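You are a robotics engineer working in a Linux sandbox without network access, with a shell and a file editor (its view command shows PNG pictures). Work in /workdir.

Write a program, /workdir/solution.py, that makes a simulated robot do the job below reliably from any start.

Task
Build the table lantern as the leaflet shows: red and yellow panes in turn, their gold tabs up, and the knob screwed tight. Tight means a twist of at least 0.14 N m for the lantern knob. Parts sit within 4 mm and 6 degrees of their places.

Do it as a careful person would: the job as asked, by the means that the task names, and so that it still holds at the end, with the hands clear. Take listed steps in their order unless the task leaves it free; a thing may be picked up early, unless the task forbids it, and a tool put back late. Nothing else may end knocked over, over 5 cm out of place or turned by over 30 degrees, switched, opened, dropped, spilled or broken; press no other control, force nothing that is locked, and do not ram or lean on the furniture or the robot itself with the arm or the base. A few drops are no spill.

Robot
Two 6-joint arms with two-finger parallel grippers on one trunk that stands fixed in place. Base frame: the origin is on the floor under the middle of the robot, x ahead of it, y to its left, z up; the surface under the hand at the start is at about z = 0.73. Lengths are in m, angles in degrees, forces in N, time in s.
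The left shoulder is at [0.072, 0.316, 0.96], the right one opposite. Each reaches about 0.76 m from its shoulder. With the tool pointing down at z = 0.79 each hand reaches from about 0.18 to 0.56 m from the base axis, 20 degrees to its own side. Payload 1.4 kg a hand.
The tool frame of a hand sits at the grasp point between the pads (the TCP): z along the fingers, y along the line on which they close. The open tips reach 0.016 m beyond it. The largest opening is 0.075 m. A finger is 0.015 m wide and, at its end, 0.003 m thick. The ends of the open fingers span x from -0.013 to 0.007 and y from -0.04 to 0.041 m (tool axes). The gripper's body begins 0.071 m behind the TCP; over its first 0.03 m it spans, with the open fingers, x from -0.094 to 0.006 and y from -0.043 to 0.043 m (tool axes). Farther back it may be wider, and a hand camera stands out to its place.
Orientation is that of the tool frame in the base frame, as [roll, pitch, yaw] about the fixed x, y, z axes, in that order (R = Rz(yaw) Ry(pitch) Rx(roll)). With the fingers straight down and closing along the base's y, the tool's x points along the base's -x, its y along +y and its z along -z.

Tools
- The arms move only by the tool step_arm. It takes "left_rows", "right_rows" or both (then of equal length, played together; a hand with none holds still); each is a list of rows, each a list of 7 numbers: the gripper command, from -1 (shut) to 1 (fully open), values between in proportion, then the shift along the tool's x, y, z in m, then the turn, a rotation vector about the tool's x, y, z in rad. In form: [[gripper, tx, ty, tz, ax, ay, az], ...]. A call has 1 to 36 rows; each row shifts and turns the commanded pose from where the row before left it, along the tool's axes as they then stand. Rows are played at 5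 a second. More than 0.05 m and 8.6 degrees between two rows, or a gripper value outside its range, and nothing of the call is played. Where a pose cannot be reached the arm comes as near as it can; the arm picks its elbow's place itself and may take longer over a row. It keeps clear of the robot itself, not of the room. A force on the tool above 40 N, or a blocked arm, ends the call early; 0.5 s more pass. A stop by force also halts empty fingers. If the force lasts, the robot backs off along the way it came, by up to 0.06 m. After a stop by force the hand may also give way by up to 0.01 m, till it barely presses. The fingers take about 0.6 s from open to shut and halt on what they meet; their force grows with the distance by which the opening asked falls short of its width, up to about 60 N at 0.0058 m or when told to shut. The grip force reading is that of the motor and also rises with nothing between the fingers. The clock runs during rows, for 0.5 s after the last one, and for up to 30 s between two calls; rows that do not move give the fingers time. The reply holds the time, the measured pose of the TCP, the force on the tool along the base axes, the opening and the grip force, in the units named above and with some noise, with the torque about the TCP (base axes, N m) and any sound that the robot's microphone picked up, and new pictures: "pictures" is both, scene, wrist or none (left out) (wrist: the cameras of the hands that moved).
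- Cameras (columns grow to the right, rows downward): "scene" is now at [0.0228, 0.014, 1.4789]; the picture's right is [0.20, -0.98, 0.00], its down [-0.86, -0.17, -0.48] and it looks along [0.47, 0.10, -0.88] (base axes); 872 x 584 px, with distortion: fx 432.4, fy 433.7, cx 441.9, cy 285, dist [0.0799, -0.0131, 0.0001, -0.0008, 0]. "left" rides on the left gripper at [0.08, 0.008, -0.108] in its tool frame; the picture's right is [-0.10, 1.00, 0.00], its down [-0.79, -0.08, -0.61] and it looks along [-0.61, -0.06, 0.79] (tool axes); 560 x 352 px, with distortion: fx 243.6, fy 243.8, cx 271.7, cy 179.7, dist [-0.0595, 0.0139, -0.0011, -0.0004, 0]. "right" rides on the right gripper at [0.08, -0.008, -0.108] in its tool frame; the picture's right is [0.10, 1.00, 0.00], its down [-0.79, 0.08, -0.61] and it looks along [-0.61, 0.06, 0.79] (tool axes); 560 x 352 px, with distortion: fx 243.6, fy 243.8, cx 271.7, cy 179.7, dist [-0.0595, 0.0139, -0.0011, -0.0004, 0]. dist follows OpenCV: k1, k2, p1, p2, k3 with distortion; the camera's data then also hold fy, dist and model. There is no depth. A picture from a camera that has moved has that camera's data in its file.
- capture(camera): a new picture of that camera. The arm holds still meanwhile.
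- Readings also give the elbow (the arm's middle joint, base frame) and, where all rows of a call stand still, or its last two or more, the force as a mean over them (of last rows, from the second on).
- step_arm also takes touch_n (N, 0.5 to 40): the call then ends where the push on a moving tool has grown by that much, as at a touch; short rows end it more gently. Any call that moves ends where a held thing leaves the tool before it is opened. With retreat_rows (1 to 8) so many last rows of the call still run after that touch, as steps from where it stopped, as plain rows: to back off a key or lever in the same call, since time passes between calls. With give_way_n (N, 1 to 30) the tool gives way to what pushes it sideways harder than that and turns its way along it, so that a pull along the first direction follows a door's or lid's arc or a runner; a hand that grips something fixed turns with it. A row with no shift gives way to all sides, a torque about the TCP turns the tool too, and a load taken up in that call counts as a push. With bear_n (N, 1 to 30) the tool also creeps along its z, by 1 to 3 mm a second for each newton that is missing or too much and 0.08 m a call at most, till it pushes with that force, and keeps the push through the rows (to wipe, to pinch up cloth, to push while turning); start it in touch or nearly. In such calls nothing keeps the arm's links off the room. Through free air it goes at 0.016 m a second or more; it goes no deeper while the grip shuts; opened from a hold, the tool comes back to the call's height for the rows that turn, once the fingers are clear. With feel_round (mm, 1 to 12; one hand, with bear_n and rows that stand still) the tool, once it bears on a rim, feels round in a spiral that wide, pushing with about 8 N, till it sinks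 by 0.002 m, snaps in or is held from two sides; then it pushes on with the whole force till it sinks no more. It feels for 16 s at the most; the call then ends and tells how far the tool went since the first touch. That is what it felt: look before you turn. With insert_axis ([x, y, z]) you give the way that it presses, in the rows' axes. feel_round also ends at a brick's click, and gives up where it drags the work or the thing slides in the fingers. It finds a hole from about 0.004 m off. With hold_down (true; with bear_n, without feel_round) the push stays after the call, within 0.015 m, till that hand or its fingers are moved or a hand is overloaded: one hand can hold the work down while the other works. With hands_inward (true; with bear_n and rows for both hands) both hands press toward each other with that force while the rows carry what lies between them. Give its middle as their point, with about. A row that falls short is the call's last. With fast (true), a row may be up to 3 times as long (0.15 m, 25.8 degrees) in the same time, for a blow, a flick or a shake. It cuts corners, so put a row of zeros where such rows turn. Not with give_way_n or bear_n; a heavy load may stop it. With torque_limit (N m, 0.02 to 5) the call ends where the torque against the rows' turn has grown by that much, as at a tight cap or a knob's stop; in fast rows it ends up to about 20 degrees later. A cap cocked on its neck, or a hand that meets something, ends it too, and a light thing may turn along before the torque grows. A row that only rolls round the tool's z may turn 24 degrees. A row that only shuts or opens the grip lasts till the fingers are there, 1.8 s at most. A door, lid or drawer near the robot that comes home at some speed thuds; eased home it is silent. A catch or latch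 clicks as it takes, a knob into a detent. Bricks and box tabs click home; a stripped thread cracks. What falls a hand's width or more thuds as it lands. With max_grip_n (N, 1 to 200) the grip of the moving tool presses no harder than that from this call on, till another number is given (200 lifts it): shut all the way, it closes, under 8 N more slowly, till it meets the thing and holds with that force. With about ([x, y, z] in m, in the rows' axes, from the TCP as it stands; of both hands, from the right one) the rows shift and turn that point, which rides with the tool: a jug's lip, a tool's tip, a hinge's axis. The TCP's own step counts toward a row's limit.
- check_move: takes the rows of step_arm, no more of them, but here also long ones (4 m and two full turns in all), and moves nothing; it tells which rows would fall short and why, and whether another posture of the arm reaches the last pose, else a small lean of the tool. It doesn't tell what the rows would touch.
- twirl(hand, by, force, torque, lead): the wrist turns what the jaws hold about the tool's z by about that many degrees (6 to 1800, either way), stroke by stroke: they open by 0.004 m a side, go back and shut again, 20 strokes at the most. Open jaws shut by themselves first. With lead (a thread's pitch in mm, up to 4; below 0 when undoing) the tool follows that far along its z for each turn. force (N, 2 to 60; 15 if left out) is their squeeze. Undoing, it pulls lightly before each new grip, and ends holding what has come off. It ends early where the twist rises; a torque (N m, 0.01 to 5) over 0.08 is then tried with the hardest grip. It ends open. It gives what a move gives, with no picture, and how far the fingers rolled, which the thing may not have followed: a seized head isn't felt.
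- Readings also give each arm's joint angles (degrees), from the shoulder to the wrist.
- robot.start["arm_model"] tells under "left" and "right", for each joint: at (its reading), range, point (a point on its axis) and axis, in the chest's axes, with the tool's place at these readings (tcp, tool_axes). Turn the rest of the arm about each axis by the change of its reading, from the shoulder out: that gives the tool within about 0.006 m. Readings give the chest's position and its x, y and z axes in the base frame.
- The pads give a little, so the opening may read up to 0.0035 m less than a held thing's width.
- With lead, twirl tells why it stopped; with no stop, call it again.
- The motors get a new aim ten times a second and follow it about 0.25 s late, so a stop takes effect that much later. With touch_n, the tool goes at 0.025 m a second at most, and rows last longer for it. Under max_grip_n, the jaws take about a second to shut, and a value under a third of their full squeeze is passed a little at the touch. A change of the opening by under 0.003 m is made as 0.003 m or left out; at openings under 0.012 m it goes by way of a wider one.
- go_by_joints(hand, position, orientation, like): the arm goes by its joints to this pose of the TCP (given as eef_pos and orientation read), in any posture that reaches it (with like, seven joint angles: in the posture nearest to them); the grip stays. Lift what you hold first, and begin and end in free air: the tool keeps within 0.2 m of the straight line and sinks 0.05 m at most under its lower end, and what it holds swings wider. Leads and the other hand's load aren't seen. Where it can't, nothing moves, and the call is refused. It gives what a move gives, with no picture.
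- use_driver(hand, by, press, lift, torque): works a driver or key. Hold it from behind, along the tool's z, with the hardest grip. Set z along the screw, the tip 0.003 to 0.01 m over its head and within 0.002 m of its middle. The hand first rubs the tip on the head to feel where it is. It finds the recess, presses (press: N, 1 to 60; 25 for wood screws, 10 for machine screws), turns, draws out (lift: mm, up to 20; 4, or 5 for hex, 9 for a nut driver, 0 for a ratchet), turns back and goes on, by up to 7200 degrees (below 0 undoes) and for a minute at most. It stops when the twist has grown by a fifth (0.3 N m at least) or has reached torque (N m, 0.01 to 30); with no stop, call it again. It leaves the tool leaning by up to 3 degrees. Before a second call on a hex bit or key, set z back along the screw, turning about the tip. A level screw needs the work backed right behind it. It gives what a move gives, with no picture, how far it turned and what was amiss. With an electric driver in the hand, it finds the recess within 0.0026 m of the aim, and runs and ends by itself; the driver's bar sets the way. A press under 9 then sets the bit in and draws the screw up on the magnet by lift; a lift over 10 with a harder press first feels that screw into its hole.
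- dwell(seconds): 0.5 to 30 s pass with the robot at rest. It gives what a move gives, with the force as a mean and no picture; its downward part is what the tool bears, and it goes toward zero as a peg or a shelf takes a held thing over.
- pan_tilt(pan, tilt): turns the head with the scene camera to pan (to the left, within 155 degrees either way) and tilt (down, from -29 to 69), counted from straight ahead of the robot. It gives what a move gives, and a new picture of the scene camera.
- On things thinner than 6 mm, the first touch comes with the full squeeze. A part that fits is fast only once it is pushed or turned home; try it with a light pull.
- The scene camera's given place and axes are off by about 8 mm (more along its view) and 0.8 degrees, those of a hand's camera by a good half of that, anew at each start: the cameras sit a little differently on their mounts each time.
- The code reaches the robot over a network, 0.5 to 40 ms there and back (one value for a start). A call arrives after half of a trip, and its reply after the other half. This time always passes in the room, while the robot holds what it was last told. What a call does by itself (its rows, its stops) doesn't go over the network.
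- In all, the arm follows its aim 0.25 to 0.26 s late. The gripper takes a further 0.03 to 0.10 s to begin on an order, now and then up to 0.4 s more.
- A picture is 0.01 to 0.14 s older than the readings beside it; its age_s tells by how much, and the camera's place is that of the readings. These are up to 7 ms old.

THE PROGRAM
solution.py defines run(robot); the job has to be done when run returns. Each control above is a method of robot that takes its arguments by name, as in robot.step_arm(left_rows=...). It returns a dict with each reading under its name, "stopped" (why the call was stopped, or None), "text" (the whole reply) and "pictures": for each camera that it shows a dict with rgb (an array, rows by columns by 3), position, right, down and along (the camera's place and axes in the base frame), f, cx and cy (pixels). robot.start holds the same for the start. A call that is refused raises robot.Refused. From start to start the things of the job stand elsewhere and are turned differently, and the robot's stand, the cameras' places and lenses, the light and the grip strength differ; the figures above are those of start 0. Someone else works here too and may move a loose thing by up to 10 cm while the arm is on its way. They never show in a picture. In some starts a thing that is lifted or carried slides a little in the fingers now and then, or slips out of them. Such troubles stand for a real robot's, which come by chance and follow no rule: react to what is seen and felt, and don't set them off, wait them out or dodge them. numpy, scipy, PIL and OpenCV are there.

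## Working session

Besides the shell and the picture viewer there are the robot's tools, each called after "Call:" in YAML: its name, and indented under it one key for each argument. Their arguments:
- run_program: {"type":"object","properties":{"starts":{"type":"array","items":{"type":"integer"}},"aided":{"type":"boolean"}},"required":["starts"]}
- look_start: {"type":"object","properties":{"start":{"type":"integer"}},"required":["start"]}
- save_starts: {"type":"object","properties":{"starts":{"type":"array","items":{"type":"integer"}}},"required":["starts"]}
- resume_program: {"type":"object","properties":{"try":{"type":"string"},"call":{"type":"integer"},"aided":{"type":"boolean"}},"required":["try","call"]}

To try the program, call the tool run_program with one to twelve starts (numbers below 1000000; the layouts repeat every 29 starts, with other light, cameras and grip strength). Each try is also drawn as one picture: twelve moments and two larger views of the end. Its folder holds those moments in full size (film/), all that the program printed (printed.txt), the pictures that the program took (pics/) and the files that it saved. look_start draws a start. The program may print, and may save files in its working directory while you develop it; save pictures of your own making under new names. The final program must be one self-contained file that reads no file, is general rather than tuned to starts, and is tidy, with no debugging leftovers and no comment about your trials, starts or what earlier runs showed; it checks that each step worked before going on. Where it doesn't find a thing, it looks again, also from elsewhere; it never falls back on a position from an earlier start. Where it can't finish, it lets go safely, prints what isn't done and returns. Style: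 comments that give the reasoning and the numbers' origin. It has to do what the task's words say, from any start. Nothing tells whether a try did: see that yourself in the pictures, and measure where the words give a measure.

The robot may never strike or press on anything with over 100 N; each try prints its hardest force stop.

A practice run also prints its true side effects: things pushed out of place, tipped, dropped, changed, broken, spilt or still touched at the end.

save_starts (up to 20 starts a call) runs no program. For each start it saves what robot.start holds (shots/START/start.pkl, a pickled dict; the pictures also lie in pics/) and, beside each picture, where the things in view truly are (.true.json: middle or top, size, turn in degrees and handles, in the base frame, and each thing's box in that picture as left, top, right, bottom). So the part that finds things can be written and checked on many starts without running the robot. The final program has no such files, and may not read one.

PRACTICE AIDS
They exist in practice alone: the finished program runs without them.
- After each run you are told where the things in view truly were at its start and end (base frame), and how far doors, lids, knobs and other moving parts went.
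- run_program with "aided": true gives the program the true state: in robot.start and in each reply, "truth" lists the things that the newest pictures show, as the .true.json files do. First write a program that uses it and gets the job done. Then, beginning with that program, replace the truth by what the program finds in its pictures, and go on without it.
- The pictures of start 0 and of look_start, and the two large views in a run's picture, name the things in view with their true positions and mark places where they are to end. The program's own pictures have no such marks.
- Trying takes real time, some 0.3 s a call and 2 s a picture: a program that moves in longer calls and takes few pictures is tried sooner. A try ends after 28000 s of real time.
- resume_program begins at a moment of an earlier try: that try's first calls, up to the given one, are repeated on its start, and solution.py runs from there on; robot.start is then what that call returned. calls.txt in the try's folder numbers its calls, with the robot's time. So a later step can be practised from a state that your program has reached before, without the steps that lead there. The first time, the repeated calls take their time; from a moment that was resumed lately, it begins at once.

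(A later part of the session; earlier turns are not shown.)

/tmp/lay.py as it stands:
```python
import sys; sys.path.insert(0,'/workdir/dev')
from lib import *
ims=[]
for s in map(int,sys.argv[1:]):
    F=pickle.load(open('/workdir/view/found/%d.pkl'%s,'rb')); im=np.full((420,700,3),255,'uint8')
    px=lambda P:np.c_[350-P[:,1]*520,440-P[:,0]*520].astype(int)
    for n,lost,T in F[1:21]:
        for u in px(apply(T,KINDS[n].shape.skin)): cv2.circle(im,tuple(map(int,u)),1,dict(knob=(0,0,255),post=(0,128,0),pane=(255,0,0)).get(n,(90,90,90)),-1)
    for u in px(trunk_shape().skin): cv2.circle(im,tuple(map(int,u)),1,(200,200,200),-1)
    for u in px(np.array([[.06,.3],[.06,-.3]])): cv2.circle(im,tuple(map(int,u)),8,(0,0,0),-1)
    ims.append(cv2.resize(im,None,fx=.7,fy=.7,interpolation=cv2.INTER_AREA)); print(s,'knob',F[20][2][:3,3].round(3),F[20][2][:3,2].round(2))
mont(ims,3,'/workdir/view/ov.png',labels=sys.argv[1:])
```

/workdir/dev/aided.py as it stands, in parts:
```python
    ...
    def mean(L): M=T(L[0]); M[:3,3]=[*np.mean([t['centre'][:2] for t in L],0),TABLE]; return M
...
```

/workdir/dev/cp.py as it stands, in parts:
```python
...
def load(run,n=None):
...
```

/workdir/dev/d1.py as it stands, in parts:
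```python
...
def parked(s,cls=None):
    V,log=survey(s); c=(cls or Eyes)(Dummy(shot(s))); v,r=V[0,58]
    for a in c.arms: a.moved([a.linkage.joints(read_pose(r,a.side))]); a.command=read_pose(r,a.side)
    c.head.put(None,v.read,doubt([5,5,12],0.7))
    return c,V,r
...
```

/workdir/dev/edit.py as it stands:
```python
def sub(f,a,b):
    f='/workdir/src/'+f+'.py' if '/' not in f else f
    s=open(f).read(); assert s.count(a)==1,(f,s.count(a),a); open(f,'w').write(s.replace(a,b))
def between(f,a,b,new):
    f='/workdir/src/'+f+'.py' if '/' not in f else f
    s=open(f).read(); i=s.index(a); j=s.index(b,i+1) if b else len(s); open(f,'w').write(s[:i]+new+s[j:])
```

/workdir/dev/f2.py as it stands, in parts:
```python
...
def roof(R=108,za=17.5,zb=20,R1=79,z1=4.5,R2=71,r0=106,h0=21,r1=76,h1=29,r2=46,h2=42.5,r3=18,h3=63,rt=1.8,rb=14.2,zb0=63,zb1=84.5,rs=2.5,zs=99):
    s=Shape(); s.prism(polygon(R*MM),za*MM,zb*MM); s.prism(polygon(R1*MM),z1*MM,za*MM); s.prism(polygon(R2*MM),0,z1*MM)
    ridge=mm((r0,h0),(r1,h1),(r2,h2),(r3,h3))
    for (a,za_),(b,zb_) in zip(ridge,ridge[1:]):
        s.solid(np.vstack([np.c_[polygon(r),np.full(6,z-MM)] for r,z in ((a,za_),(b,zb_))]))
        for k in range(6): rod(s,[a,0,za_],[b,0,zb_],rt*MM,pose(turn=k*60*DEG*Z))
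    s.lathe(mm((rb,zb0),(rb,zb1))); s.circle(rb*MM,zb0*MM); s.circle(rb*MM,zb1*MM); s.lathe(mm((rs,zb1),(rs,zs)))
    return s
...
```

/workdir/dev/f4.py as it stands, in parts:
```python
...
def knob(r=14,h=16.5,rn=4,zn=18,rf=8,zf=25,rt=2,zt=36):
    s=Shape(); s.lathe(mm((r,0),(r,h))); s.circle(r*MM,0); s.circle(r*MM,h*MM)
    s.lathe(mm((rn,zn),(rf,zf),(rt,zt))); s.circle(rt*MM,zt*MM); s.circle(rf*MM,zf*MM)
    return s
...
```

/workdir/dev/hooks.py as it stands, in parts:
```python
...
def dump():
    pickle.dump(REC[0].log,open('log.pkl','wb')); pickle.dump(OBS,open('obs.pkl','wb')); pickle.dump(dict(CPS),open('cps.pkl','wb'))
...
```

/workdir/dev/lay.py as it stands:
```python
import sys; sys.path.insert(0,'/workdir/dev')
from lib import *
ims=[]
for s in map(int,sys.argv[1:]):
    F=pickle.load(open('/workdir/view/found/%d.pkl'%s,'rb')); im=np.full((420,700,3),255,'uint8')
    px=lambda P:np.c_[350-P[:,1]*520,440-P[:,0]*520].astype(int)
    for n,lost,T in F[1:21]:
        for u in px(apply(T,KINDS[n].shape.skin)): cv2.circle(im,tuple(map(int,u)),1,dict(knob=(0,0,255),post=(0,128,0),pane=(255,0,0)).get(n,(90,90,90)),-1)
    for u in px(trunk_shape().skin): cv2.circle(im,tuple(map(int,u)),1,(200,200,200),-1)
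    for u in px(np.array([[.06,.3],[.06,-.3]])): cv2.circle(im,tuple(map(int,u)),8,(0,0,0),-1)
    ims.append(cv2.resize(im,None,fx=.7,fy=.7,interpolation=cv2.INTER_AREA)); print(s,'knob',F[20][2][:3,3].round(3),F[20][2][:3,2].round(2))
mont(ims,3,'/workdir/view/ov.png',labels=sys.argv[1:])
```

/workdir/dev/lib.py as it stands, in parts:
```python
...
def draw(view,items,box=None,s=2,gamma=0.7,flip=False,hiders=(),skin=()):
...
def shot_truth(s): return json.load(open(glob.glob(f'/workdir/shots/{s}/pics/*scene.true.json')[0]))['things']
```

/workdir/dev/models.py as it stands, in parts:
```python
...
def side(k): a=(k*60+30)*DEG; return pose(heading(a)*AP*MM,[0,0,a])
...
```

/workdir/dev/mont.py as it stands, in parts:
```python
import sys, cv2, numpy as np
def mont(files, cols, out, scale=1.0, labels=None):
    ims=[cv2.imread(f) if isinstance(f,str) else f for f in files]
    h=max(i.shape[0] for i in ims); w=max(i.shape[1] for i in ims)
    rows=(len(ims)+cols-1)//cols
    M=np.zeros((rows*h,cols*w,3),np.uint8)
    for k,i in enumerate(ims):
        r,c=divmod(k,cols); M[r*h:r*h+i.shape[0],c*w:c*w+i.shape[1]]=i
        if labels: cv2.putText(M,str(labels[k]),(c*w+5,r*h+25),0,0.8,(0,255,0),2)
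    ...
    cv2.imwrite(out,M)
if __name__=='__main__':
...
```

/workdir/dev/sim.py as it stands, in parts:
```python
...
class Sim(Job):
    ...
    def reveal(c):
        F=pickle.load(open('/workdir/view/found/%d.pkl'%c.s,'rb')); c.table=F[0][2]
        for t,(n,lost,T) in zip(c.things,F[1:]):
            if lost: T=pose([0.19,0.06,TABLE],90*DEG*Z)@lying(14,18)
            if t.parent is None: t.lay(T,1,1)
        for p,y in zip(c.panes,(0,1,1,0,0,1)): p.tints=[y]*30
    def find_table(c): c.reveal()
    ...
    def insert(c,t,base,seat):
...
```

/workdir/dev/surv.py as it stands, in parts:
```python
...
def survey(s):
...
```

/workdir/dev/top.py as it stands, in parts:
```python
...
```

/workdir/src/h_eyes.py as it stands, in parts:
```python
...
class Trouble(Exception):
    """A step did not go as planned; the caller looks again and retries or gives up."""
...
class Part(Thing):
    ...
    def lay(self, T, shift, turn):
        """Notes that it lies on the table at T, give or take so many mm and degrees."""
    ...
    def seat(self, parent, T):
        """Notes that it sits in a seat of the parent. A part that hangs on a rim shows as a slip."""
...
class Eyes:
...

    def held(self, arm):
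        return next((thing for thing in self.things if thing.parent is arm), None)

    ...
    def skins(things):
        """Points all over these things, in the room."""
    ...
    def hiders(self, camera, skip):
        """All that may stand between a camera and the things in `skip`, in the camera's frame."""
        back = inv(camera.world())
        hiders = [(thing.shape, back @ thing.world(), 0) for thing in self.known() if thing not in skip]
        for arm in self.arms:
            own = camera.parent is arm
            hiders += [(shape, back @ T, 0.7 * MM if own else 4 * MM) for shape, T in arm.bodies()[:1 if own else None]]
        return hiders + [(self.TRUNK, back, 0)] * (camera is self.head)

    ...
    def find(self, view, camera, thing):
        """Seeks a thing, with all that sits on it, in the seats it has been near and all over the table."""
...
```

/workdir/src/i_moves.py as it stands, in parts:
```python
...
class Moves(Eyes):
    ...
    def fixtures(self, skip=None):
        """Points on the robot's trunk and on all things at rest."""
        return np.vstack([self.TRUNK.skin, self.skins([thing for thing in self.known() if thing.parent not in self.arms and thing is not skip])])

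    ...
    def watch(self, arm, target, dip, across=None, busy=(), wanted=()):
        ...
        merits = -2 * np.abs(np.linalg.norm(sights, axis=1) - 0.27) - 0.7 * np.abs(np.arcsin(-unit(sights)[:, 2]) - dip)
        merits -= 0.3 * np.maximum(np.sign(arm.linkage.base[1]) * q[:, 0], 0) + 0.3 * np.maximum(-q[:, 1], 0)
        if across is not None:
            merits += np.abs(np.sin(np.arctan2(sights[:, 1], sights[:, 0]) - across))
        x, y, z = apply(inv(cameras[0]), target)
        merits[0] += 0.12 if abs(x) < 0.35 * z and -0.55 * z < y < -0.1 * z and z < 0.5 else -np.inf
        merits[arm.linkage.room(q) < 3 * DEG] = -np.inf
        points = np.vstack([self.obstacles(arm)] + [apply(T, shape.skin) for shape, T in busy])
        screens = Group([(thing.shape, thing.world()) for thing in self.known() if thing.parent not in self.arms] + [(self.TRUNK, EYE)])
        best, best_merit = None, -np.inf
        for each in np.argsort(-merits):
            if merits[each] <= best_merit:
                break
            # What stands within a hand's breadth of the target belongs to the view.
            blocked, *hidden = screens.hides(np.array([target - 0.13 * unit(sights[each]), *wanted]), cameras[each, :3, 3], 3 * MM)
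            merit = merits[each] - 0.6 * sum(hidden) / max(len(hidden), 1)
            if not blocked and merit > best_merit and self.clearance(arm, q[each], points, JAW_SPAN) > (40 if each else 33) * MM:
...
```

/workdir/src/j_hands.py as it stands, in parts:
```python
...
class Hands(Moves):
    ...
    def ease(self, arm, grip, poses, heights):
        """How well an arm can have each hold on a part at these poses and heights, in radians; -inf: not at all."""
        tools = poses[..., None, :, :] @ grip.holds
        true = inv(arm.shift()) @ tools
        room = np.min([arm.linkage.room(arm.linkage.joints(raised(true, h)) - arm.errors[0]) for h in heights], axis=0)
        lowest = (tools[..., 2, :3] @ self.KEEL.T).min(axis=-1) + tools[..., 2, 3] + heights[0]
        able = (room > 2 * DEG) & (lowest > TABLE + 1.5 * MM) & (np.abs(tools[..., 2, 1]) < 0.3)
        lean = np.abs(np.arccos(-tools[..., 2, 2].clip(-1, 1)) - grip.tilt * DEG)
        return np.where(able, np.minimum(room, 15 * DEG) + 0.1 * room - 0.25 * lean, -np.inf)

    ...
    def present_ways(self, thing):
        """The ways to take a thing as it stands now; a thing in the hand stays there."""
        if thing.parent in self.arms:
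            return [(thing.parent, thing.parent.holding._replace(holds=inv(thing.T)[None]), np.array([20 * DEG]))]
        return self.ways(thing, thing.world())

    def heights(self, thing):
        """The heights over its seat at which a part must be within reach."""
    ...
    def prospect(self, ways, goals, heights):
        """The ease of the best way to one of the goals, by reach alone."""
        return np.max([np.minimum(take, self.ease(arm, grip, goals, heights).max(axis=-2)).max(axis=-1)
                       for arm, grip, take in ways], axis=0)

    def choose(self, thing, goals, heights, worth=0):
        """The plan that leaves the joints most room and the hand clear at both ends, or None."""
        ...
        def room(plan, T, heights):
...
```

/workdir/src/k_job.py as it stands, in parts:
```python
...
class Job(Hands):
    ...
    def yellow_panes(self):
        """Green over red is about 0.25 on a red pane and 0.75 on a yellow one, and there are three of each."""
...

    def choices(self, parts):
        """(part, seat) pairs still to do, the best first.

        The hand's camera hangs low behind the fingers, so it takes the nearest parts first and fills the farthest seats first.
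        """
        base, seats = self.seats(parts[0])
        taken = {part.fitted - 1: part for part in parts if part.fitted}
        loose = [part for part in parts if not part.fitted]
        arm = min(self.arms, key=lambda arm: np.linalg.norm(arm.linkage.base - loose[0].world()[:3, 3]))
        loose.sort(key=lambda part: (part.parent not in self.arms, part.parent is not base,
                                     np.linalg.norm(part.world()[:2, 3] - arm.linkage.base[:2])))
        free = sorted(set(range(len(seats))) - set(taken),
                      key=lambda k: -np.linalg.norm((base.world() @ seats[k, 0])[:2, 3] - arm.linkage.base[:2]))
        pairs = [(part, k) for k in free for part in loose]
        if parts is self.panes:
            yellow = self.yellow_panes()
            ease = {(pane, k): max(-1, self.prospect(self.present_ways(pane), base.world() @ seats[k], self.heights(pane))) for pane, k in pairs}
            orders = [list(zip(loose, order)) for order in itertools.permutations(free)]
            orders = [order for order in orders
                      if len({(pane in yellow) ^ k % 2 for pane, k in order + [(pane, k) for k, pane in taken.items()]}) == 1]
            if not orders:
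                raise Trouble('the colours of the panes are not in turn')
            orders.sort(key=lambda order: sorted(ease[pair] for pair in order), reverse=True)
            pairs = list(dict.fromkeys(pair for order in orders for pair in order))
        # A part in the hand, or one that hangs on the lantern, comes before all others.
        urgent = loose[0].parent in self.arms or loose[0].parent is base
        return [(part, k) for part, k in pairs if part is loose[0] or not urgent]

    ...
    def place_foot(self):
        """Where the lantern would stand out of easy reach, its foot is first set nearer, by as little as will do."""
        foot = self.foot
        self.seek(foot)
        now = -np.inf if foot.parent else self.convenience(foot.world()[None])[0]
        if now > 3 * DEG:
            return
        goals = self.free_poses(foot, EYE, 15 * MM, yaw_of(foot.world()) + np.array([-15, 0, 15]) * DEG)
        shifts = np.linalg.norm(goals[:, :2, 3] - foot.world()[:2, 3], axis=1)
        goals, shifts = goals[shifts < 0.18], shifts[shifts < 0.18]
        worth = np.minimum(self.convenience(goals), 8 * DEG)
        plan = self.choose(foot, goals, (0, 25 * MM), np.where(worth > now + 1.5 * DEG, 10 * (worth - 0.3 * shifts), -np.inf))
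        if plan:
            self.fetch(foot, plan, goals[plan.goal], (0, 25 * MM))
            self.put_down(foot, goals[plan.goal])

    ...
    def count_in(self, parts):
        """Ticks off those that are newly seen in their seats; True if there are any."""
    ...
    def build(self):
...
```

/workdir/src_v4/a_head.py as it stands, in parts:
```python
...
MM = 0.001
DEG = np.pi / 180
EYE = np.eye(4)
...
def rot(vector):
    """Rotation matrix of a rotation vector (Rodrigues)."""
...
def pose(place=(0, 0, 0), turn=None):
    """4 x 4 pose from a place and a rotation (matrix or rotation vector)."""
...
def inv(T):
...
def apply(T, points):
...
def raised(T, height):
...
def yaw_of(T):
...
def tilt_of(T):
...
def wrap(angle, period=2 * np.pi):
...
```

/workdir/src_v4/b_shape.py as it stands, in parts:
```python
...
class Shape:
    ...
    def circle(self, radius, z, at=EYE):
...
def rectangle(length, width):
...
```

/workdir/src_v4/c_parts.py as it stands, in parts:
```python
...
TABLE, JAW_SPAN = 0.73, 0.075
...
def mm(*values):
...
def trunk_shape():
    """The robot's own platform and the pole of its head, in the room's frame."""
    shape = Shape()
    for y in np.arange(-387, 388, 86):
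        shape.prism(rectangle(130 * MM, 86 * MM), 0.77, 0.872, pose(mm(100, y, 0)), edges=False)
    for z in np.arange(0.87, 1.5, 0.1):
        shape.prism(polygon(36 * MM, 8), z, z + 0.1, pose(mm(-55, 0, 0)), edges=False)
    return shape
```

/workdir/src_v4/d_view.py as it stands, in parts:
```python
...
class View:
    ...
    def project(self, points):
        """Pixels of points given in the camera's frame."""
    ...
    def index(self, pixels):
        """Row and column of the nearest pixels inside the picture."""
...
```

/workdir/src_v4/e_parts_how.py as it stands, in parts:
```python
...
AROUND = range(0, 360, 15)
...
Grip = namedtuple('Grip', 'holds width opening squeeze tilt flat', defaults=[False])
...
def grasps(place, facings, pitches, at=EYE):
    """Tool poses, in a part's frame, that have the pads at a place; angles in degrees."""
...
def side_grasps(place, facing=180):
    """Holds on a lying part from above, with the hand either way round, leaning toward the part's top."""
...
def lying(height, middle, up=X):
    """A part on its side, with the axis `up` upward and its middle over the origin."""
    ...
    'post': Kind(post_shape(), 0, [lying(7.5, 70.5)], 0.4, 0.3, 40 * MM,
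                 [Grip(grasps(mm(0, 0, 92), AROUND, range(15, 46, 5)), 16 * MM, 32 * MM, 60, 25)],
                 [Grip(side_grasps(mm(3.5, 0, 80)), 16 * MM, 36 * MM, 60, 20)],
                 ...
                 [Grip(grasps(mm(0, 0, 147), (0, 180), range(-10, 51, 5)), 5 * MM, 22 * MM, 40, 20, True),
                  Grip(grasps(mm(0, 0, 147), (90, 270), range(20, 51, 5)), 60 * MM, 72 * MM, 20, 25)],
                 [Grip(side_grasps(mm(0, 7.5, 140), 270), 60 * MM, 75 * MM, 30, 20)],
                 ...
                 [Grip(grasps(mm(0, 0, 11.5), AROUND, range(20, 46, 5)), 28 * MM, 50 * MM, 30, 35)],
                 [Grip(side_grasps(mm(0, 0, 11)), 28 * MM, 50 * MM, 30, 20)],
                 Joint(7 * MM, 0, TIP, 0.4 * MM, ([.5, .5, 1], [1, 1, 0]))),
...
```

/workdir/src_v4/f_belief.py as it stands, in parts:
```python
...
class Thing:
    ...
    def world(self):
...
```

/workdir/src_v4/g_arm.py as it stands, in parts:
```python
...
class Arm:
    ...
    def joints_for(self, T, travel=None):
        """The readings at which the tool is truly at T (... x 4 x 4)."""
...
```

View /workdir/view/ov.png

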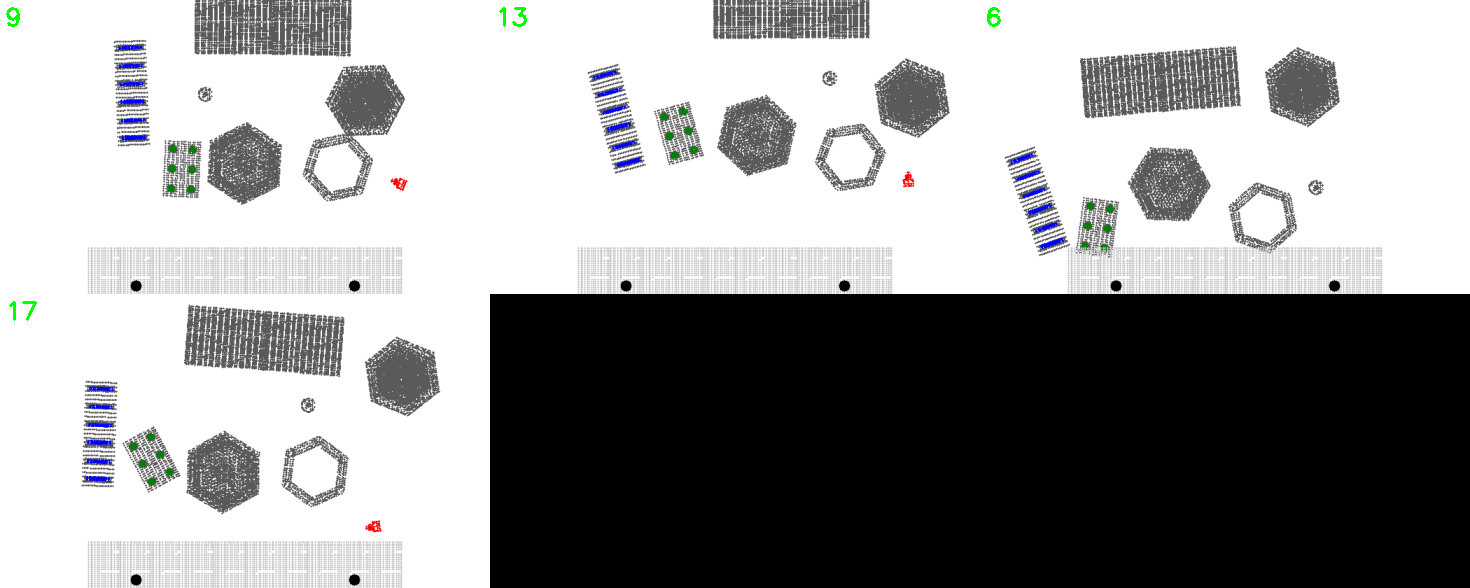

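```bash
cd /workdir/dev; export OMP_NUM_THREADS=1 OPENBLAS_NUM_THREADS=1; python3 - <<'E'
from sim import *
for s in range(29):
    c=Sim(s); c.reveal()
    far=max(c.panes,key=lambda p:np.linalg.norm(p.world()[:2,3]-c.left.linkage.base[:2])); near=min(c.panes,key=lambda p:np.linalg.norm(p.world()[:2,3]-c.left.linkage.base[:2]))
    o=[]
    for pitch in (40,50,55,60,65,70):
        g=Grip(grasps(mm(0,0,147),(90,270),[pitch]),.06,.072,20,25)
        tools=far.world()@g.holds; a=c.left
        r=np.min([a.linkage.room(a.joints_for(raised(tools,h))) for h in (0,.07)],axis=0).max()
        o.append('%3.0f'%(r/DEG))
    print(s,'far',(far.world()[:2,3]/MM).round(),'d %.3f'%np.linalg.norm(far.world()[:2,3]-a.linkage.base[:2]),*o,'| near d %.2f'%np.linalg.norm(near.world()[:2,3]-a.linkage.base[:2]),'post x %.3f'%min(p.world()[0,3] for p in c.posts),'roof d %.2f'%np.linalg.norm(c.roof.world()[:2,3]-c.right.linkage.base[:2]),'knob',(c.knob.world()[:2,3]/MM).round(),'%.0f'%(np.arctan2(c.knob.world()[1,2],c.knob.world()[0,2])/DEG))
E
```

```text
0 far [590. 421.] d 0.544  14  20  22  25  27  29 | near d 0.39 post x 0.380 roof d 0.59 knob [ 385. -427.] 91
1 far [636. 389.] d 0.583  13  21  24  26  28  30 | near d 0.33 post x 0.357 roof d 0.46 knob [ 260. -325.] -105
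2 far [681. 356.] d 0.624  -2  13  17  20  23  25 | near d 0.39 post x 0.413 roof d 0.46 knob [ 331. -491.] 97
3 far [564. 362.] d 0.508  22  26  29  31  32  34 | near d 0.31 post x 0.303 roof d 0.40 knob [ 266. -399.] 89
4 far [508. 349.] d 0.451  29  34  36  38  35  31 | near d 0.21 post x 0.433 roof d 0.54 knob [ 351. -551.] 117
5 far [501. 349.] d 0.444  29  33  35  37  36  32 | near d 0.22 post x 0.261 roof d 0.52 knob [ 429. -466.] 154
6 far [411. 558.] d 0.435  30  34  36  38  34  30 | near d 0.21 post x 0.164 roof d 0.55 knob [190.  42.] 90
7 far [490. 476.] d 0.465  28  33  35  37  38  34 | near d 0.22 post x 0.256 roof d 0.59 knob [ 242. -436.] -3
8 far [618. 443.] d 0.576  14  21  24  26  29  30 | near d 0.33 post x 0.406 roof d 0.65 knob [ 512. -355.] -116
9 far [715. 316.] d 0.656  -5   7  13  17  20  22 | near d 0.41 post x 0.325 roof d 0.51 knob [ 337. -438.] 69
10 far [629. 489.] d 0.599  10  19  22  24  27  28 | near d 0.35 post x 0.328 roof d 0.49 knob [ 305. -408.] -32
11 far [511. 371.] d 0.456  28  33  35  37  38  34 | near d 0.23 post x 0.314 roof d 0.48 knob [ 278. -414.] 56
12 far [505. 299.] d 0.445  30  34  36  38  33  29 | near d 0.20 post x 0.334 roof d 0.58 knob [ 401. -475.] -48
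13 far [640. 358.] d 0.583  13  20  23  26  28  30 | near d 0.34 post x 0.419 roof d 0.55 knob [ 335. -477.] 2
14 far [593. 322.] d 0.534  21  26  29  31  33  35 | near d 0.28 post x 0.317 roof d 0.60 knob [ 448. -567.] 62
15 far [620. 543.] d 0.610   6  17  20  23  25  27 | near d 0.36 post x 0.352 roof d 0.56 knob [ 416. -308.] 13
16 far [555. 387.] d 0.502  24  29  32  34  35  37 | near d 0.25 post x 0.363 roof d 0.59 knob [ 451. -565.] 49
17 far [586. 395.] d 0.534  20  26  28  30  32  34 | near d 0.29 post x 0.331 roof d 0.57 knob [ 209. -369.] 98
18 far [578. 350.] d 0.521  21  27  29  31  33  35 | near d 0.30 post x 0.274 roof d 0.62 knob [ 297. -461.] -106
19 far [587. 313.] d 0.527  21  26  28  30  32  34 | near d 0.30 post x 0.254 roof d 0.62 knob [ 489. -250.] -117
20 far [503. 349.] d 0.445  30  34  36  38  34  29 | near d 0.20 post x 0.432 roof d 0.55 knob [ 249. -587.] 172
21 far [511. 496.] d 0.492  25  30  32  34  36  38 | near d 0.25 post x 0.265 roof d 0.53 knob [ 455. -350.] -129
22 far [590. 459.] d 0.553  16  22  24  26  29  30 | near d 0.35 post x 0.418 roof d 0.66 knob [ 507. -332.] -15
23 far [501. 362.] d 0.446  28  32  34  35  37  37 | near d 0.26 post x 0.257 roof d 0.38 knob [ 212. -476.] -10
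24 far [611. 499.] d 0.586  12  20  23  25  28  30 | near d 0.34 post x 0.319 roof d 0.50 knob [ 390. -361.] -58
25 far [483. 440.] d 0.445  29  34  36  38  34  30 | near d 0.20 post x 0.311 roof d 0.34 knob [190.  42.] 90
26 far [614. 435.] d 0.570  16  22  25  27  29  31 | near d 0.32 post x 0.346 roof d 0.56 knob [ 432. -464.] -122
27 far [593. 477.] d 0.561  15  22  24  27  29  30 | near d 0.34 post x 0.312 roof d 0.54 knob [ 338. -314.] -172
28 far [593. 471.] d 0.560  17  23  26  28  30  32 | near d 0.32 post x 0.272 roof d 0.43 knob [ 259. -432.] -23
```

```bash
cd /workdir/dev; export OMP_NUM_THREADS=1 OPENBLAS_NUM_THREADS=1; cat > pm.py <<'E'
# pane/slot matrix at the first pane step
from sim import *
class Stop(Exception): pass
class P(Sim):
    def add_one(c,parts):
        if parts is c.panes:
            base,seats=c.seats(parts[0]); print(c.s,c.notes[:3],'slot normals',[round(wrap(yaw_of(base.world()@seats[k,0])+90*DEG)/DEG) for k in range(6)])
            for p in parts:
                o=[]
                for k in range(6):
                    e=c.prospect(c.present_ways(p),base.world()@seats[k],c.heights(p)); pl=c.choose(p,base.world()@seats[k],c.heights(p))
                    o.append('%4.0f %-7s'%(e/DEG,'%s%d/%.0f'%(pl.arm.side[0],pl.grip.width/MM,180-tilt_of(pl.hold)/DEG) if pl else '-'))
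                print('  ',(p.world()[:2,3]/MM).round(),p.tints[0],*o)
            raise Stop
        for t in parts:
            b,s=c.seats(t); t.seat(b,s[parts.index(t),0])
        c.count_in(parts)
for s in map(int,sys.argv[1:]):
    try: P(s).build()
    except Stop: pass
E
python3 pm.py 9 13 2
```

```text
9 ['foot[397   1] conv 2.0', 'best 5.6 of 189', '[foot->[373  -3]]'] slot normals [12, 72, 132, -168, -108, -48]
   [715. 316.] 0    2 -       -inf -          2 -          2 -          2 -          2 -      
   [665. 314.] 1   10 l60/40  -inf -         11 l60/45     3 l60/40     9 l60/45    11 l60/40 
   [615. 312.] 1   10 l60/40  -inf -         13 l60/40     3 l60/40     9 l60/45    12 l60/40 
   [566. 310.] 0   10 l60/50  -inf -         16 l60/25     3 l60/50     9 l60/50    12 l60/40 
   [516. 308.] 0   10 l60/50  -inf -         17 l60/25     3 l60/50     9 l60/50    12 l60/40 
   [466. 306.] 1   10 l60/50     6 l5/25     17 l60/25     6 l5/20      9 l60/50    12 l60/40 
13 ['foot[474 -60] conv -10.0', 'best 10.2 of 343', '[foot->[416 -27]]'] slot normals [17, 77, 137, -163, -103, -43]
   [399. 293.] 0    9 l5/50     13 l5/30     17 l60/25    13 l5/35      9 l5/50     10 l60/50 
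   [447. 306.] 1    9 l5/50     13 l5/30     17 l60/25    13 l5/35      9 l5/50     10 l60/50 
   [496. 319.] 1    5 l5/45      7 l5/30     17 l60/25     7 l5/35      5 l5/45     10 l60/50 
   [544. 332.] 0   -1 -       -inf -         17 l60/25  -inf -         -1 -         10 l60/45 
   [592. 345.] 0   -1 -       -inf -         14 l60/35  -inf -         -1 -         10 l60/45 
   [640. 358.] 1   -1 -       -inf -         12 l60/40  -inf -         -1 -         10 l60/45 
2 ['foot[441  35] conv 10.4'] slot normals [-5, 55, 115, 175, -125, -65]
   [681. 356.] 0    8 l60/45  -inf -          8 l60/45     8 l60/45  -inf -          8 l60/45 
   [632. 366.] 1   10 l60/40  -inf -         12 l60/40    12 l60/40  -inf -         10 l60/40 
   [584. 377.] 1   10 l60/40    -3 l5/50     14 l60/35    14 l60/35    -3 l5/50     10 l60/40 
   [535. 387.] 0   10 l60/50    11 l5/40     15 l60/30    15 l60/30    11 l5/40     10 l60/50 
   [486. 397.] 0   10 l60/50    13 l5/35     15 l60/30    15 l60/30    13 l5/35     10 l60/50 
   [437. 408.] 1   10 l60/50    13 l5/35     15 l60/30    15 l60/30    13 l5/35     10 l60/50 
```

```bash
cd /workdir/dev; export OMP_NUM_THREADS=1 OPENBLAS_NUM_THREADS=1; cat surv.py; ls ../view/found | head -3; grep -l "view/found" *.py; python3 - <<'E'
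from lib import *
for t in shot_truth(6): print(t['name'],t.get('centre',t.get('middle')),t.get('yaw'))
from surv import *
ims=[]
for s,box in ((6,(330,330,530,450)),(25,(560,290,760,410))):
    P=survey(s); P=P[0] if isinstance(P,(list,tuple)) else P
    print(type(P), list(P)[:8] if isinstance(P,dict) else '')
E
```

```text
import sys; sys.path.insert(0,'/workdir/dev')
from lib import *
from ov import pics_of, view_of
from top import topdown
def survey(s):
    run=sorted(glob.glob(f'/workdir/runs/02[4-6]_start{s}'))[0]; P=pics_of(run); log=pickle.load(open(run+'/log.pkl','rb'))
    out={}
    for name,kw,r in log[1:]:
        if name=='pan_tilt': out[(kw['pan'],kw['tilt'])]=(view_of(*P[r['_n']]),r)
    return out,log
if __name__=='__main__':
    S=range(18,29)
    mont([topdown(survey(s)[0][0,58][0],0.0032,x=(0.1,0.95),y=(-0.75,0.75)) for s in S],4,'/workdir/view/m.png',labels=S)
0.pkl
0.png
1.pkl
d1.py
lay.py
sim.py
lantern foot [0.354, 0.145, 0.75] -93.0
battery candle [0.341, -0.259, 0.777] -143.0
lantern post [0.188, 0.377, 0.82] 172.0
lantern post [0.242, 0.37, 0.82] 172.0
lantern post [0.297, 0.362, 0.82] 172.0
lantern post [0.18, 0.324, 0.82] 172.0
lantern post [0.235, 0.316, 0.82] 172.0
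lantern post [0.289, 0.308, 0.82] 172.0
fish pane [0.196, 0.467, 0.82] -71.0
blossom pane [0.24, 0.483, 0.82] -71.0
fish pane [0.335, 0.516, 0.82] -71.0
blossom pane [0.29, 0.5, 0.82] -71.0
fish pane [0.382, 0.532, 0.82] -71.0
blossom pane [0.429, 0.548, 0.82] -71.0
crown frame [0.26, -0.11, 0.736] -170.0
lantern roof [0.618, -0.225, 0.779] 127.0
<class 'dict'> [(0, 58), (-30, 62), (-70, 25), (30, 62)]
<class 'dict'> [(0, 58), (-30, 62), (-70, 25), (30, 62)]
```

```bash
cd /workdir/dev; export OMP_NUM_THREADS=1 OPENBLAS_NUM_THREADS=1; cat d1.py; cat cal.py | head -30; python3 - <<'E'
from surv import *
ims=[]
for s,box in ((6,(340,340,480,430)),(25,(560,310,700,400))):
    v=survey(s)[0][0,58][0]
    ims.append(draw(v,[],box=box,s=4.5))
mont(ims,2,'/workdir/view/ov.png',labels=[6,25])
E
```

```text
import sys; sys.path.insert(0,'/workdir/dev')
from surv import *
class Dummy:
    class Refused(Exception): pass
    def __init__(s,start): s.start=start
def parked(s,cls=None):
    V,log=survey(s); c=(cls or Eyes)(Dummy(shot(s))); v,r=V[0,58]
    for a in c.arms: a.moved([a.linkage.joints(read_pose(r,a.side))]); a.command=read_pose(r,a.side)
    c.head.put(None,v.read,doubt([5,5,12],0.7))
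    return c,V,r
if __name__=='__main__':
  for s in map(int,sys.argv[1:]):
    c,V,r=parked(s); v=V[0,58][0]; t0=time.time()
    c.robot.pan_tilt=lambda **k:{'pictures':{'scene':{**r['pictures']['scene'],'rgb':(v.rgb*255).round().astype('uint8')}}}; c.find_table(); c.survey(v,c.head)
    out=[]
    for t in c.things:
        if t.lost: out.append(t.name.upper()+' LOST'); continue
        f=c.match(v,c.head,[t],2); m=[u for u in r['truth'] if t.name in u['name']]
        e=''
        if m:
            p=apply(t.world(),mm(0,0,60 if t.name in('post','pane') else 0)); e=' %.0f'%(min(np.linalg.norm(p[:2]-u['centre'][:2]) for u in m)/MM)
        out.append(('%s %.2f%s'%(t.name[:3],f.share,e),t.name))
    L=[o if isinstance(o,str) else o[0] for o in out if isinstance(o,str) or o[1] not in('post','pane')]
    P={k:[o[0].split()[1:] for o in out if not isinstance(o,str) and o[1]==k] for k in('post','pane')}
    print(s,'%.0fs'%(time.time()-t0),'|'.join(L),*['%s min %s max %s'%(k,min(x[0] for x in P[k]),max(int(x[1]) for x in P[k])) for k in P if P[k]],[round(float(np.median(p.tints)),2) if p.tints else None for p in c.panes],flush=True)
    os.makedirs('/workdir/view/found',exist_ok=True)
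    cv2.imwrite('/workdir/view/found/%d.png'%s,draw(v,[(t.shape,inv(c.head.world())@t.world()) for t in c.known()],s=1))
    pickle.dump([('table',False,c.table)]+[(t.name,t.lost,t.world()) for t in c.things]+[('head',False,c.head.world())],open('/workdir/view/found/%d.pkl'%s,'wb'))
import sys; sys.path.insert(0,'/workdir/dev')
from surv import *
exec(open('/workdir/dev/aided.py').read())
class Dummy:
    class Refused(Exception): pass
    def __init__(s,start): s.start=start
def parked(s,cls=None):
    V,log=survey(s); c=(cls or Hands)(Dummy(shot(s))); v,r=V[0,58]
    for a in c.arms: a.moved([a.linkage.joints(read_pose(r,a.side))]); a.command=read_pose(r,a.side)
    c.head.put(None,v.read,doubt([5,5,8],0.7))
    return c,V,r
def calibrated(s):
    c,V,r=parked(s); from_truth(c,r['truth'])
    for t in c.things:
        if t.parent is None: c.belief.cover[t.block,t.block]*=0.1; t.slip=FIXED
    for t in c.things: c.match(V[0,58][0],c.head,t)
    return c,V,r
if __name__=='__main__':
    H={}
    for s in range(29):
        c,V,r=calibrated(s); H[s]=inv(V[0,58][0].read)@c.head.T; print(s,(step_between(EYE,H[s])/spread(1,1)).round(1),end='; ')
    pickle.dump(H,open('/workdir/dev/heads.pkl','wb'))
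```

View /workdir/view/ov.png

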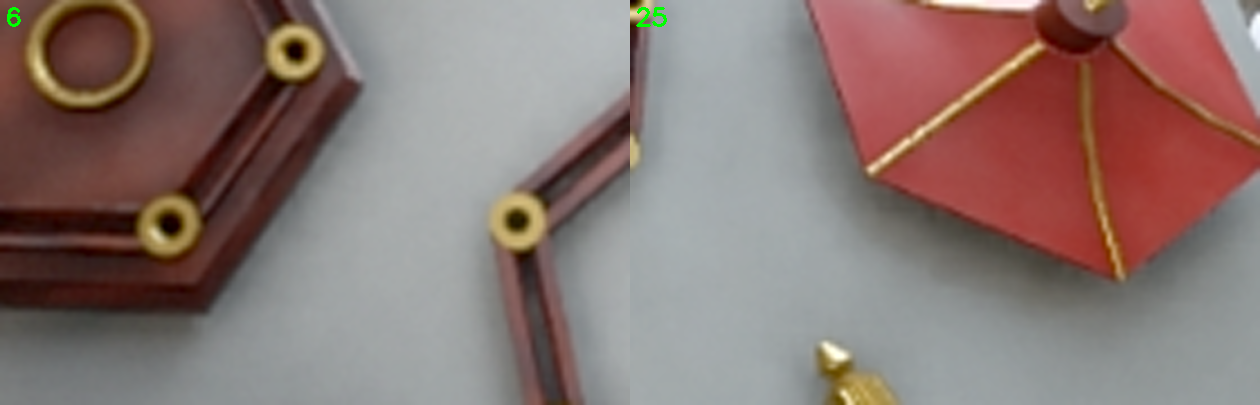

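```bash
cd /workdir/dev; export OMP_NUM_THREADS=1 OPENBLAS_NUM_THREADS=1; python3 - <<'E'
from d1 import *
ims=[]
for s,box in ((6,(340,400,480,490)),(25,(560,375,700,465))):
    c,V,r=parked(s); v=V[0,58][0]
    P=np.c_[np.full(200,.165),np.linspace(-.43,.43,200),np.full(200,.872)]
    im=draw(v,[],box=box,s=4.5)
    for u in (v.project(apply(inv(v.read),P))-box[:2]+.5)*4.5: cv2.circle(im,tuple(u.astype(int).tolist()),2,(0,255,0),-1)
    ims.append(im)
mont(ims,2,'/workdir/view/ov.png',labels=[6,25])
E
```

```text
(no output)
```

View /workdir/view/ov.png

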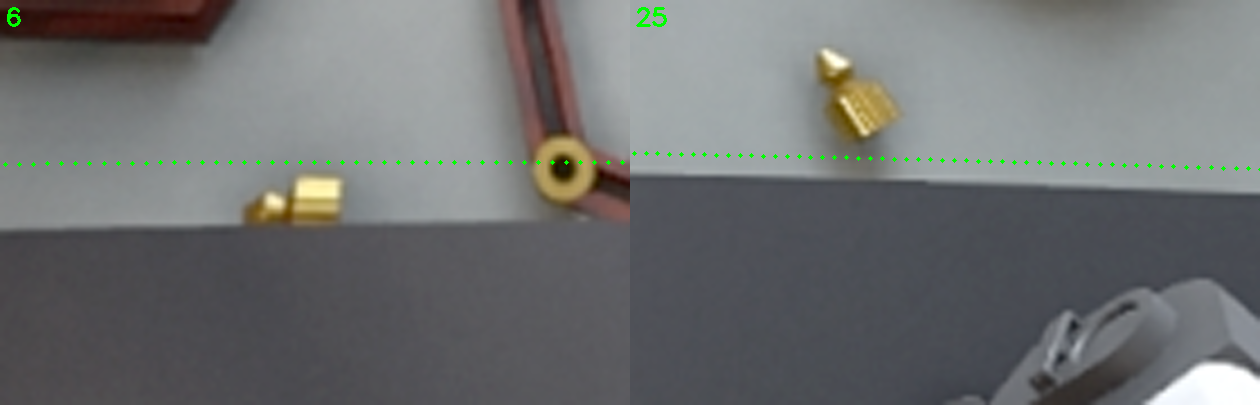

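```bash
cd /workdir/dev; export OMP_NUM_THREADS=1 OPENBLAS_NUM_THREADS=1; cat > kn.py <<'E'
from d1 import *
for s in map(int,sys.argv[1:]):
    c,V,r=parked(s); v=V[0,58][0]
    F=pickle.load(open('/workdir/view/found/%d.pkl'%s,'rb')); c.table=F[0][2]; c.head.T=F[-1][2]; c.belief.cover[c.head.block,c.head.block]*=0.01
    for t,(n,lost,T) in zip(c.things[:-1],F[1:]):
        if t.parent is None: t.lay(T,1,1)
    m=c.match
    def mm_(view,cam,things,*a,**k):
        T=things[0].world(); f=m(view,cam,things,*a,**k); W=cam.world()@f.pose()
        print('    ',(T[:2,3]/MM).round(),'%.0f'%(np.arctan2(T[1,2],T[0,2])/DEG),'->',(W[:2,3]/MM).round(),'%.0f'%(np.arctan2(W[1,2],W[0,2])/DEG),'share %.2f len %.0f need %.2f'%(f.share,f.length,.5+1.3/np.sqrt(f.length+.1))); return f
    if os.environ.get('V'): c.match=mm_
    ok=c.find(v,c.head,c.knob); f=m(v,c.head,[c.knob],2)
    print(s,ok,(c.knob.world()[:3,3]/MM).round(),'%.2f/%.0f'%(f.share,f.length))
E
V=1 python3 kn.py 25; python3 kn.py 0 1 2 3 4 5 7 8 9 10 11 12
```

```text
     [ 203. -335.] 0 -> [ 204. -337.] 113 share 0.50 len 75 need 0.65
     [165. 594.] 171 -> [163. 591.] 176 share 0.64 len 24 need 0.76
     [165. 580.] 171 -> [163. 577.] 178 share 0.47 len 40 need 0.71
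     [883. 569.] 117 -> [884. 570.] 118 share 0.33 len 67 need 0.66
     [ 209. -340.] 135 -> [ 211. -337.] 124 share 0.58 len 90 need 0.64
     [ 423. -610.] 27 -> [ 424. -610.] 31 share 0.55 len 91 need 0.64
     [871. 595.] -99 -> [871. 594.] -96 share 0.39 len 62 need 0.66
     [881. 572.] 135 -> [879. 576.] 134 share 0.40 len 59 need 0.67
25 False [0. 0. 0.] 0.00/65
0 True [ 384. -427.  744.] 0.89/97
1 True [ 260. -325.  744.] 0.90/114
2 True [ 331. -491.  744.] 0.93/103
3 True [ 266. -399.  744.] 0.89/110
4 True [ 351. -551.  744.] 0.96/99
5 True [ 429. -466.  744.] 0.92/80
7 True [ 242. -436.  744.] 0.89/91
8 True [ 512. -355.  744.] 0.78/67
9 True [ 337. -438.  744.] 0.86/102
10 True [ 305. -408.  744.] 0.96/76
11 True [ 278. -414.  744.] 0.84/85
12 True [ 401. -475.  744.] 0.94/94
```

```bash
cd /workdir/dev; export OMP_NUM_THREADS=1 OPENBLAS_NUM_THREADS=1; cat > truefound.py <<'E'
# view/found/N.pkl moved into the true frame -> view/found/tN.pkl
from lib import *
from d1 import survey
for s in range(29):
    F=pickle.load(open('/workdir/view/found/%d.pkl'%s,'rb')); tr=survey(s)[0][0,58][1]['truth']; A=[];B=[]
    for n,lost,T in F[1:-1]:
        m=[np.array(u['centre'][:2]) for u in tr if n in u['name']]
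        if m and not lost and n in('foot','crown','roof','post','pane','candle'):
            A.append(T[:2,3]); B.append(min(m,key=lambda c:np.linalg.norm(c-T[:2,3])))
    A=np.array(A);B=np.array(B); a,b=A.mean(0),B.mean(0); z=np.vdot((A-a)@[1,1j],(B-b)@[1,1j]); k=abs(z)/((A-a)**2).sum(); R=rot(np.angle(z)*Z)
    out=[]
    for n,lost,T in F:
        T=T.copy(); T[:3,:3]=R@T[:3,:3]; T[:2,3]=b+k*R[:2,:2]@(T[:2,3]-a)
        if lost: T=pose(*{6:([.188,.057,TABLE],95*DEG*Z),25:([.212,-.335,TABLE],30*DEG*Z)}[s])@lying(14,18)
        out.append((n,False,T))
    print(s,((a-b)/MM).round(),'%.1f %.3f'%(np.angle(z)/DEG,k),end='; ')
    pickle.dump(out,open('/workdir/view/found/t%d.pkl'%s,'wb'))
E
python3 truefound.py; sed -i "s#view/found/%d.pkl#view/found/t%d.pkl#" sim.py lay.py; python3 - <<'E'
import sys; sys.path.insert(0,'.')
from lib import *
from d1 import survey
for s in range(29):
    tr=survey(s)[0][0,58][1]['truth']; P=sorted([u for u in tr if 'pane' in u['name'] and 'rack' not in u['name']],key=lambda u:u['centre'][0]); print(s,''.join('Y' if 'blos' in u['name'] else 'r' for u in P),end=' ')
E
```

```text
0 [ 0. -1.] 0.9 1.000; 1 [-2.  5.] -0.3 0.998; 2 [-0. -2.] 0.5 0.996; 3 [-5. -1.] 0.4 0.997; 4 [-8. -5.] 0.2 0.997; 5 [ -1. -10.] 0.3 0.998; 6 [-16.   8.] -0.6 0.999; 7 [4. 1.] -0.2 0.996; 8 [ 1. -6.] 0.4 0.998; 9 [-8. -6.] 0.1 0.999; 10 [ -6. -11.] 0.0 0.999; 11 [-1. 11.] -0.5 0.998; 12 [-8. -3.] 0.3 0.998; 13 [ 9. -6.] 0.1 0.998; 14 [-8.  4.] -0.5 0.998; 15 [-13.   6.] -0.5 0.999; 16 [ 2. -1.] -0.5 0.996; 17 [  0. -10.] 0.5 0.996; 18 [1. 1.] 0.8 0.997; 19 [ 7. -9.] 0.5 0.998; 20 [ 3. -1.] -0.2 0.997; 21 [-5.  4.] -0.1 0.999; 22 [2. 4.] 0.9 0.999; 23 [-3. -2.] -0.5 0.999; 24 [ 1. -5.] -0.0 0.995; 25 [-7.  3.] 0.2 0.997; 26 [-1. -6.] 0.3 0.995; 27 [  6. -13.] 0.6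 0.998; 28 [-12.   0.] -0.3 0.998; 0 rYYrrY 1 rYYrrY 2 rYYrrY 3 rYYrrY 4 rYYrrY 5 rYYrrY 6 rYYrrY 7 rYYrrY 8 rYYrrY 9 rYYrrY 10 rYYrrY 11 rYYrrY 12 rYYrrY 13 rYYrrY 14 rYYrrY 15 rYYrrY 16 rYYrrY 17 rYYrrY 18 rYYrrY 19 rYYrrY 20 rYYrrY 21 rYYrrY 22 rYYrrY 23 rYYrrY 24 rYYrrY 25 rYYrrY 26 rYYrrY 27 rYYrrY 28 rYYrrY 
```

```bash
cd /workdir/dev; export OMP_NUM_THREADS=1 OPENBLAS_NUM_THREADS=1; python3 - <<'E'
from edit import *
sub('/workdir/dev/sim.py',"for p,y in zip(c.panes,(0,1,1,0,0,1)): p.tints=[y]*30","for p,y in zip(sorted(c.panes,key=lambda p:p.world()[0,3]),(0,1,1,0,0,1)): p.tints=[y]*30")
# ways without the hopeless holds
sub('j_hands',"""        return self.ways(thing, thing.world())
""","""        return [(arm, grip._replace(holds=grip.holds[take > -np.inf]), take[take > -np.inf]) for arm, grip, take in self.ways(thing, thing.world())]
""")
sub('j_hands',".max(axis=-2)).max(axis=-1)\n",".max(axis=-2)).max(axis=-1, initial=-np.inf)\n")
sub('j_hands',"(np.abs(tools[..., 2, 1]) < 0.3)","(np.abs(tools[..., 2, 1]) < 0.47)")
between('k_job',"    def choices(self","        base, seats = self.seats(parts[0])\n        taken",'''    def pane_orders(self, loose, free, crowns):
        """The orders of the free slots that give the loose panes their colours in turn, and the ease of each move (orders x panes x crowns)."""
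        yellow, done = self.yellow_panes(), [(pane, pane.fitted - 1) for pane in self.panes if pane.fitted]
        orders = [order for order in itertools.permutations(free)
                  if len({(pane in yellow) ^ k % 2 for pane, k in [*zip(loose, order), *done]}) == 1]
        if not orders:
            raise Trouble('the colours of the panes are not in turn')
        goals, eases = crowns[:, None, None] @ self.seats(loose[0])[1], []
        for pane in loose:
            ways = []
            for arm, grip, take in self.present_ways(pane):
                # Leaning by over 40 degrees toward a far slot, the hand would have its camera down among the near panes.
                slots, middles = (np.linalg.norm(T[..., :2, 3] - arm.linkage.base[:2], axis=-1) for T in (goals[:, :, :1], crowns[:, None, None]))
                ways.append((arm, grip, take - 30 * DEG * (slots > middles + 0.03) * (grip.holds[:, 2, 2] > -np.cos(42 * DEG))))
            eases.append(self.prospect(ways, goals, self.heights(pane)[::2]))
        return orders, np.maximum(eases, -1)[np.arange(len(loose)), :, np.array(orders)]

    def choices(self, parts):
        """(part, seat) pairs still to do, the best first.

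        The hand's camera hangs low behind the fingers, so it takes the nearest parts first and fills the farthest seats first.
        """
''')
between('k_job',"            yellow = self.yellow_panes()\n            ease =","        # A part in the hand, or one","""            orders, eases = self.pane_orders(loose, free, base.world()[None])
            ranked = sorted(zip(orders, eases[:, :, 0]), key=lambda entry: sorted(entry[1]), reverse=True)
            pairs = list(dict.fromkeys(pair for order, _ in ranked for pair in zip(loose, order)))
""")
sub('k_job',"        taken = {part.fitted - 1: part for part in parts if part.fitted}\n","")
sub('k_job',"set(range(len(seats))) - set(taken),","set(range(len(seats))) - {part.fitted - 1 for part in parts},")
sub('k_job',"""                continue
            ways = [(arm, grip, take.max(axis=0))""","""                continue
            if parts is self.panes:
                eases.append(self.pane_orders(parts, range(6), places[base])[1].min(axis=1).max(axis=0))
                continue
            ways = [(arm, grip, take.max(axis=0))""")
sub('k_job',"np.array([-15, 0, 15]) * DEG)","np.arange(-24, 25, 12) * DEG)")
sub('e_parts_how',"(90, 270), range(20, 51, 5))","(90, 270), range(20, 61, 5))")
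sub('e_parts_how',"""[Grip(side_grasps(mm(0, 0, 11)), 28 * MM, 50 * MM, 30, 20)],""","""[Grip(side_grasps(mm(0, 0, 11)), 28 * MM, 50 * MM, 30, 20),
                  Grip(np.vstack([pose(turn=roll * DEG * Z) @ side_grasps(mm(3.5, 0, 11)) for roll in (-25, -13, 13, 25)]), 28 * MM, 38 * MM, 30, 0)],""")
sub('e_parts_how',"""range(15, 46, 5)), 16 * MM, 32 * MM, 60, 25)],""","""range(15, 46, 5)), 16 * MM, 32 * MM, 60, 25),
                  Grip(grasps(mm(0, 0, 122), AROUND, range(5, 46, 10)), 16 * MM, 28 * MM, 60, -20)],""")
sub('i_moves',"np.vstack([self.TRUNK.skin, self.skins(","np.vstack([apply(self.trunk(), self.TRUNK.skin), self.skins(")
sub('i_moves',"[(self.TRUNK, EYE)]","[(self.TRUNK, self.trunk())]")
sub('h_eyes',"[(self.TRUNK, back, 0)]","[(self.TRUNK, back @ self.trunk(), 0)]")
sub('h_eyes',"    def held(self, arm):",'''    def trunk(self):
        """The trunk's pose: it is off its nominal place by as much as the arms' bases are."""
        return pose(np.mean([arm.base.T[:3, 3] - arm.linkage.base for arm in self.arms], axis=0))

    def held(self, arm):''')
sub('c_parts',"rectangle(130 * MM, 86 * MM), 0.77, 0.872, pose(mm(100, y, 0))","rectangle(130 * MM, 86 * MM), 0.77, 0.872, pose(mm(97, y, 0))")
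E
(V=1 timeout 550 python3 sim.py 9 6 > /tmp/sim/9.txt 2>&1 &  V=1 timeout 550 python3 sim.py 13 17 > /tmp/sim/13.txt 2>&1; wait); grep -v '^  ' /tmp/sim/9.txt /tmp/sim/13.txt
```

```text
/tmp/sim/9.txt:Trouble: no hand can handle the pane where it is
/tmp/sim/9.txt:Trouble: no hand can handle the pane where it is
/tmp/sim/9.txt:Trouble: no hand can handle the pane where it is
/tmp/sim/9.txt:Trouble: no hand can handle the pane where it is
/tmp/sim/9.txt:Trouble: no hand can handle the pane where it is
/tmp/sim/9.txt:9 sim 555 cpu 30 calls 271 pics 216 foot[406   7] conv -10.0 best 2.9 of 311 [foot->[382 -12]] caL35/33 poL25/16 poL25/19 poL25/24 poL25/28 poL25/32 poL25/34 crR20/27 paL25/12 paL25/17 paL50/16 paL45/16 paL50/22 GAVE UP a step failed five times ['fit 1 x pane', 'fit 1 x roof', 'fit 1 x knob', 'screw the knob tight']
/tmp/sim/9.txt:Trouble: no hand can handle the post where it is
/tmp/sim/9.txt:Trouble: no hand can handle the post where it is
/tmp/sim/9.txt:Trouble: no hand can handle the post where it is
/tmp/sim/9.txt:Trouble: no hand can handle the post where it is
/tmp/sim/9.txt:Trouble: no hand can handle the post where it is
/tmp/sim/9.txt:6 sim 273 cpu 46 calls 124 pics 103 foot[354 145] conv 13.0 caR25/18 poL5/19 poL25/33 poL25/33 poL25/39 poL25/39 GAVE UP a step failed five times ['fit 1 x post', 'fit 1 x crown', 'fit 6 x pane', 'fit 1 x roof', 'fit 1 x knob', 'screw the knob tight']
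/tmp/sim/13.txt:13 sim 721 cpu 41 calls 341 pics 257 foot[465 -54] conv -10.0 best 4.8 of 579 [foot->[392  -6]] caR30/31 poL25/16 poL25/18 poL25/24 poL25/27 poL25/32 poL25/34 crR20/26 paL40/16 paL30/17 paL45/16 paL25/16 paL50/16 paL45/17 roR25/18 knR65/37 screwR 16
/tmp/sim/13.txt:17 sim 708 cpu 39 calls 331 pics 248 foot[357  70] conv 14.1 caR25/25 poL25/26 poL25/27 poL25/32 poL25/34 poL25/38 poL25/39 crR20/23 paL30/17 paL25/18 paL25/15 paL25/18 paL35/15 paL35/18 roR35/22 (blind) (blind) knR60/21 screwL 17
```

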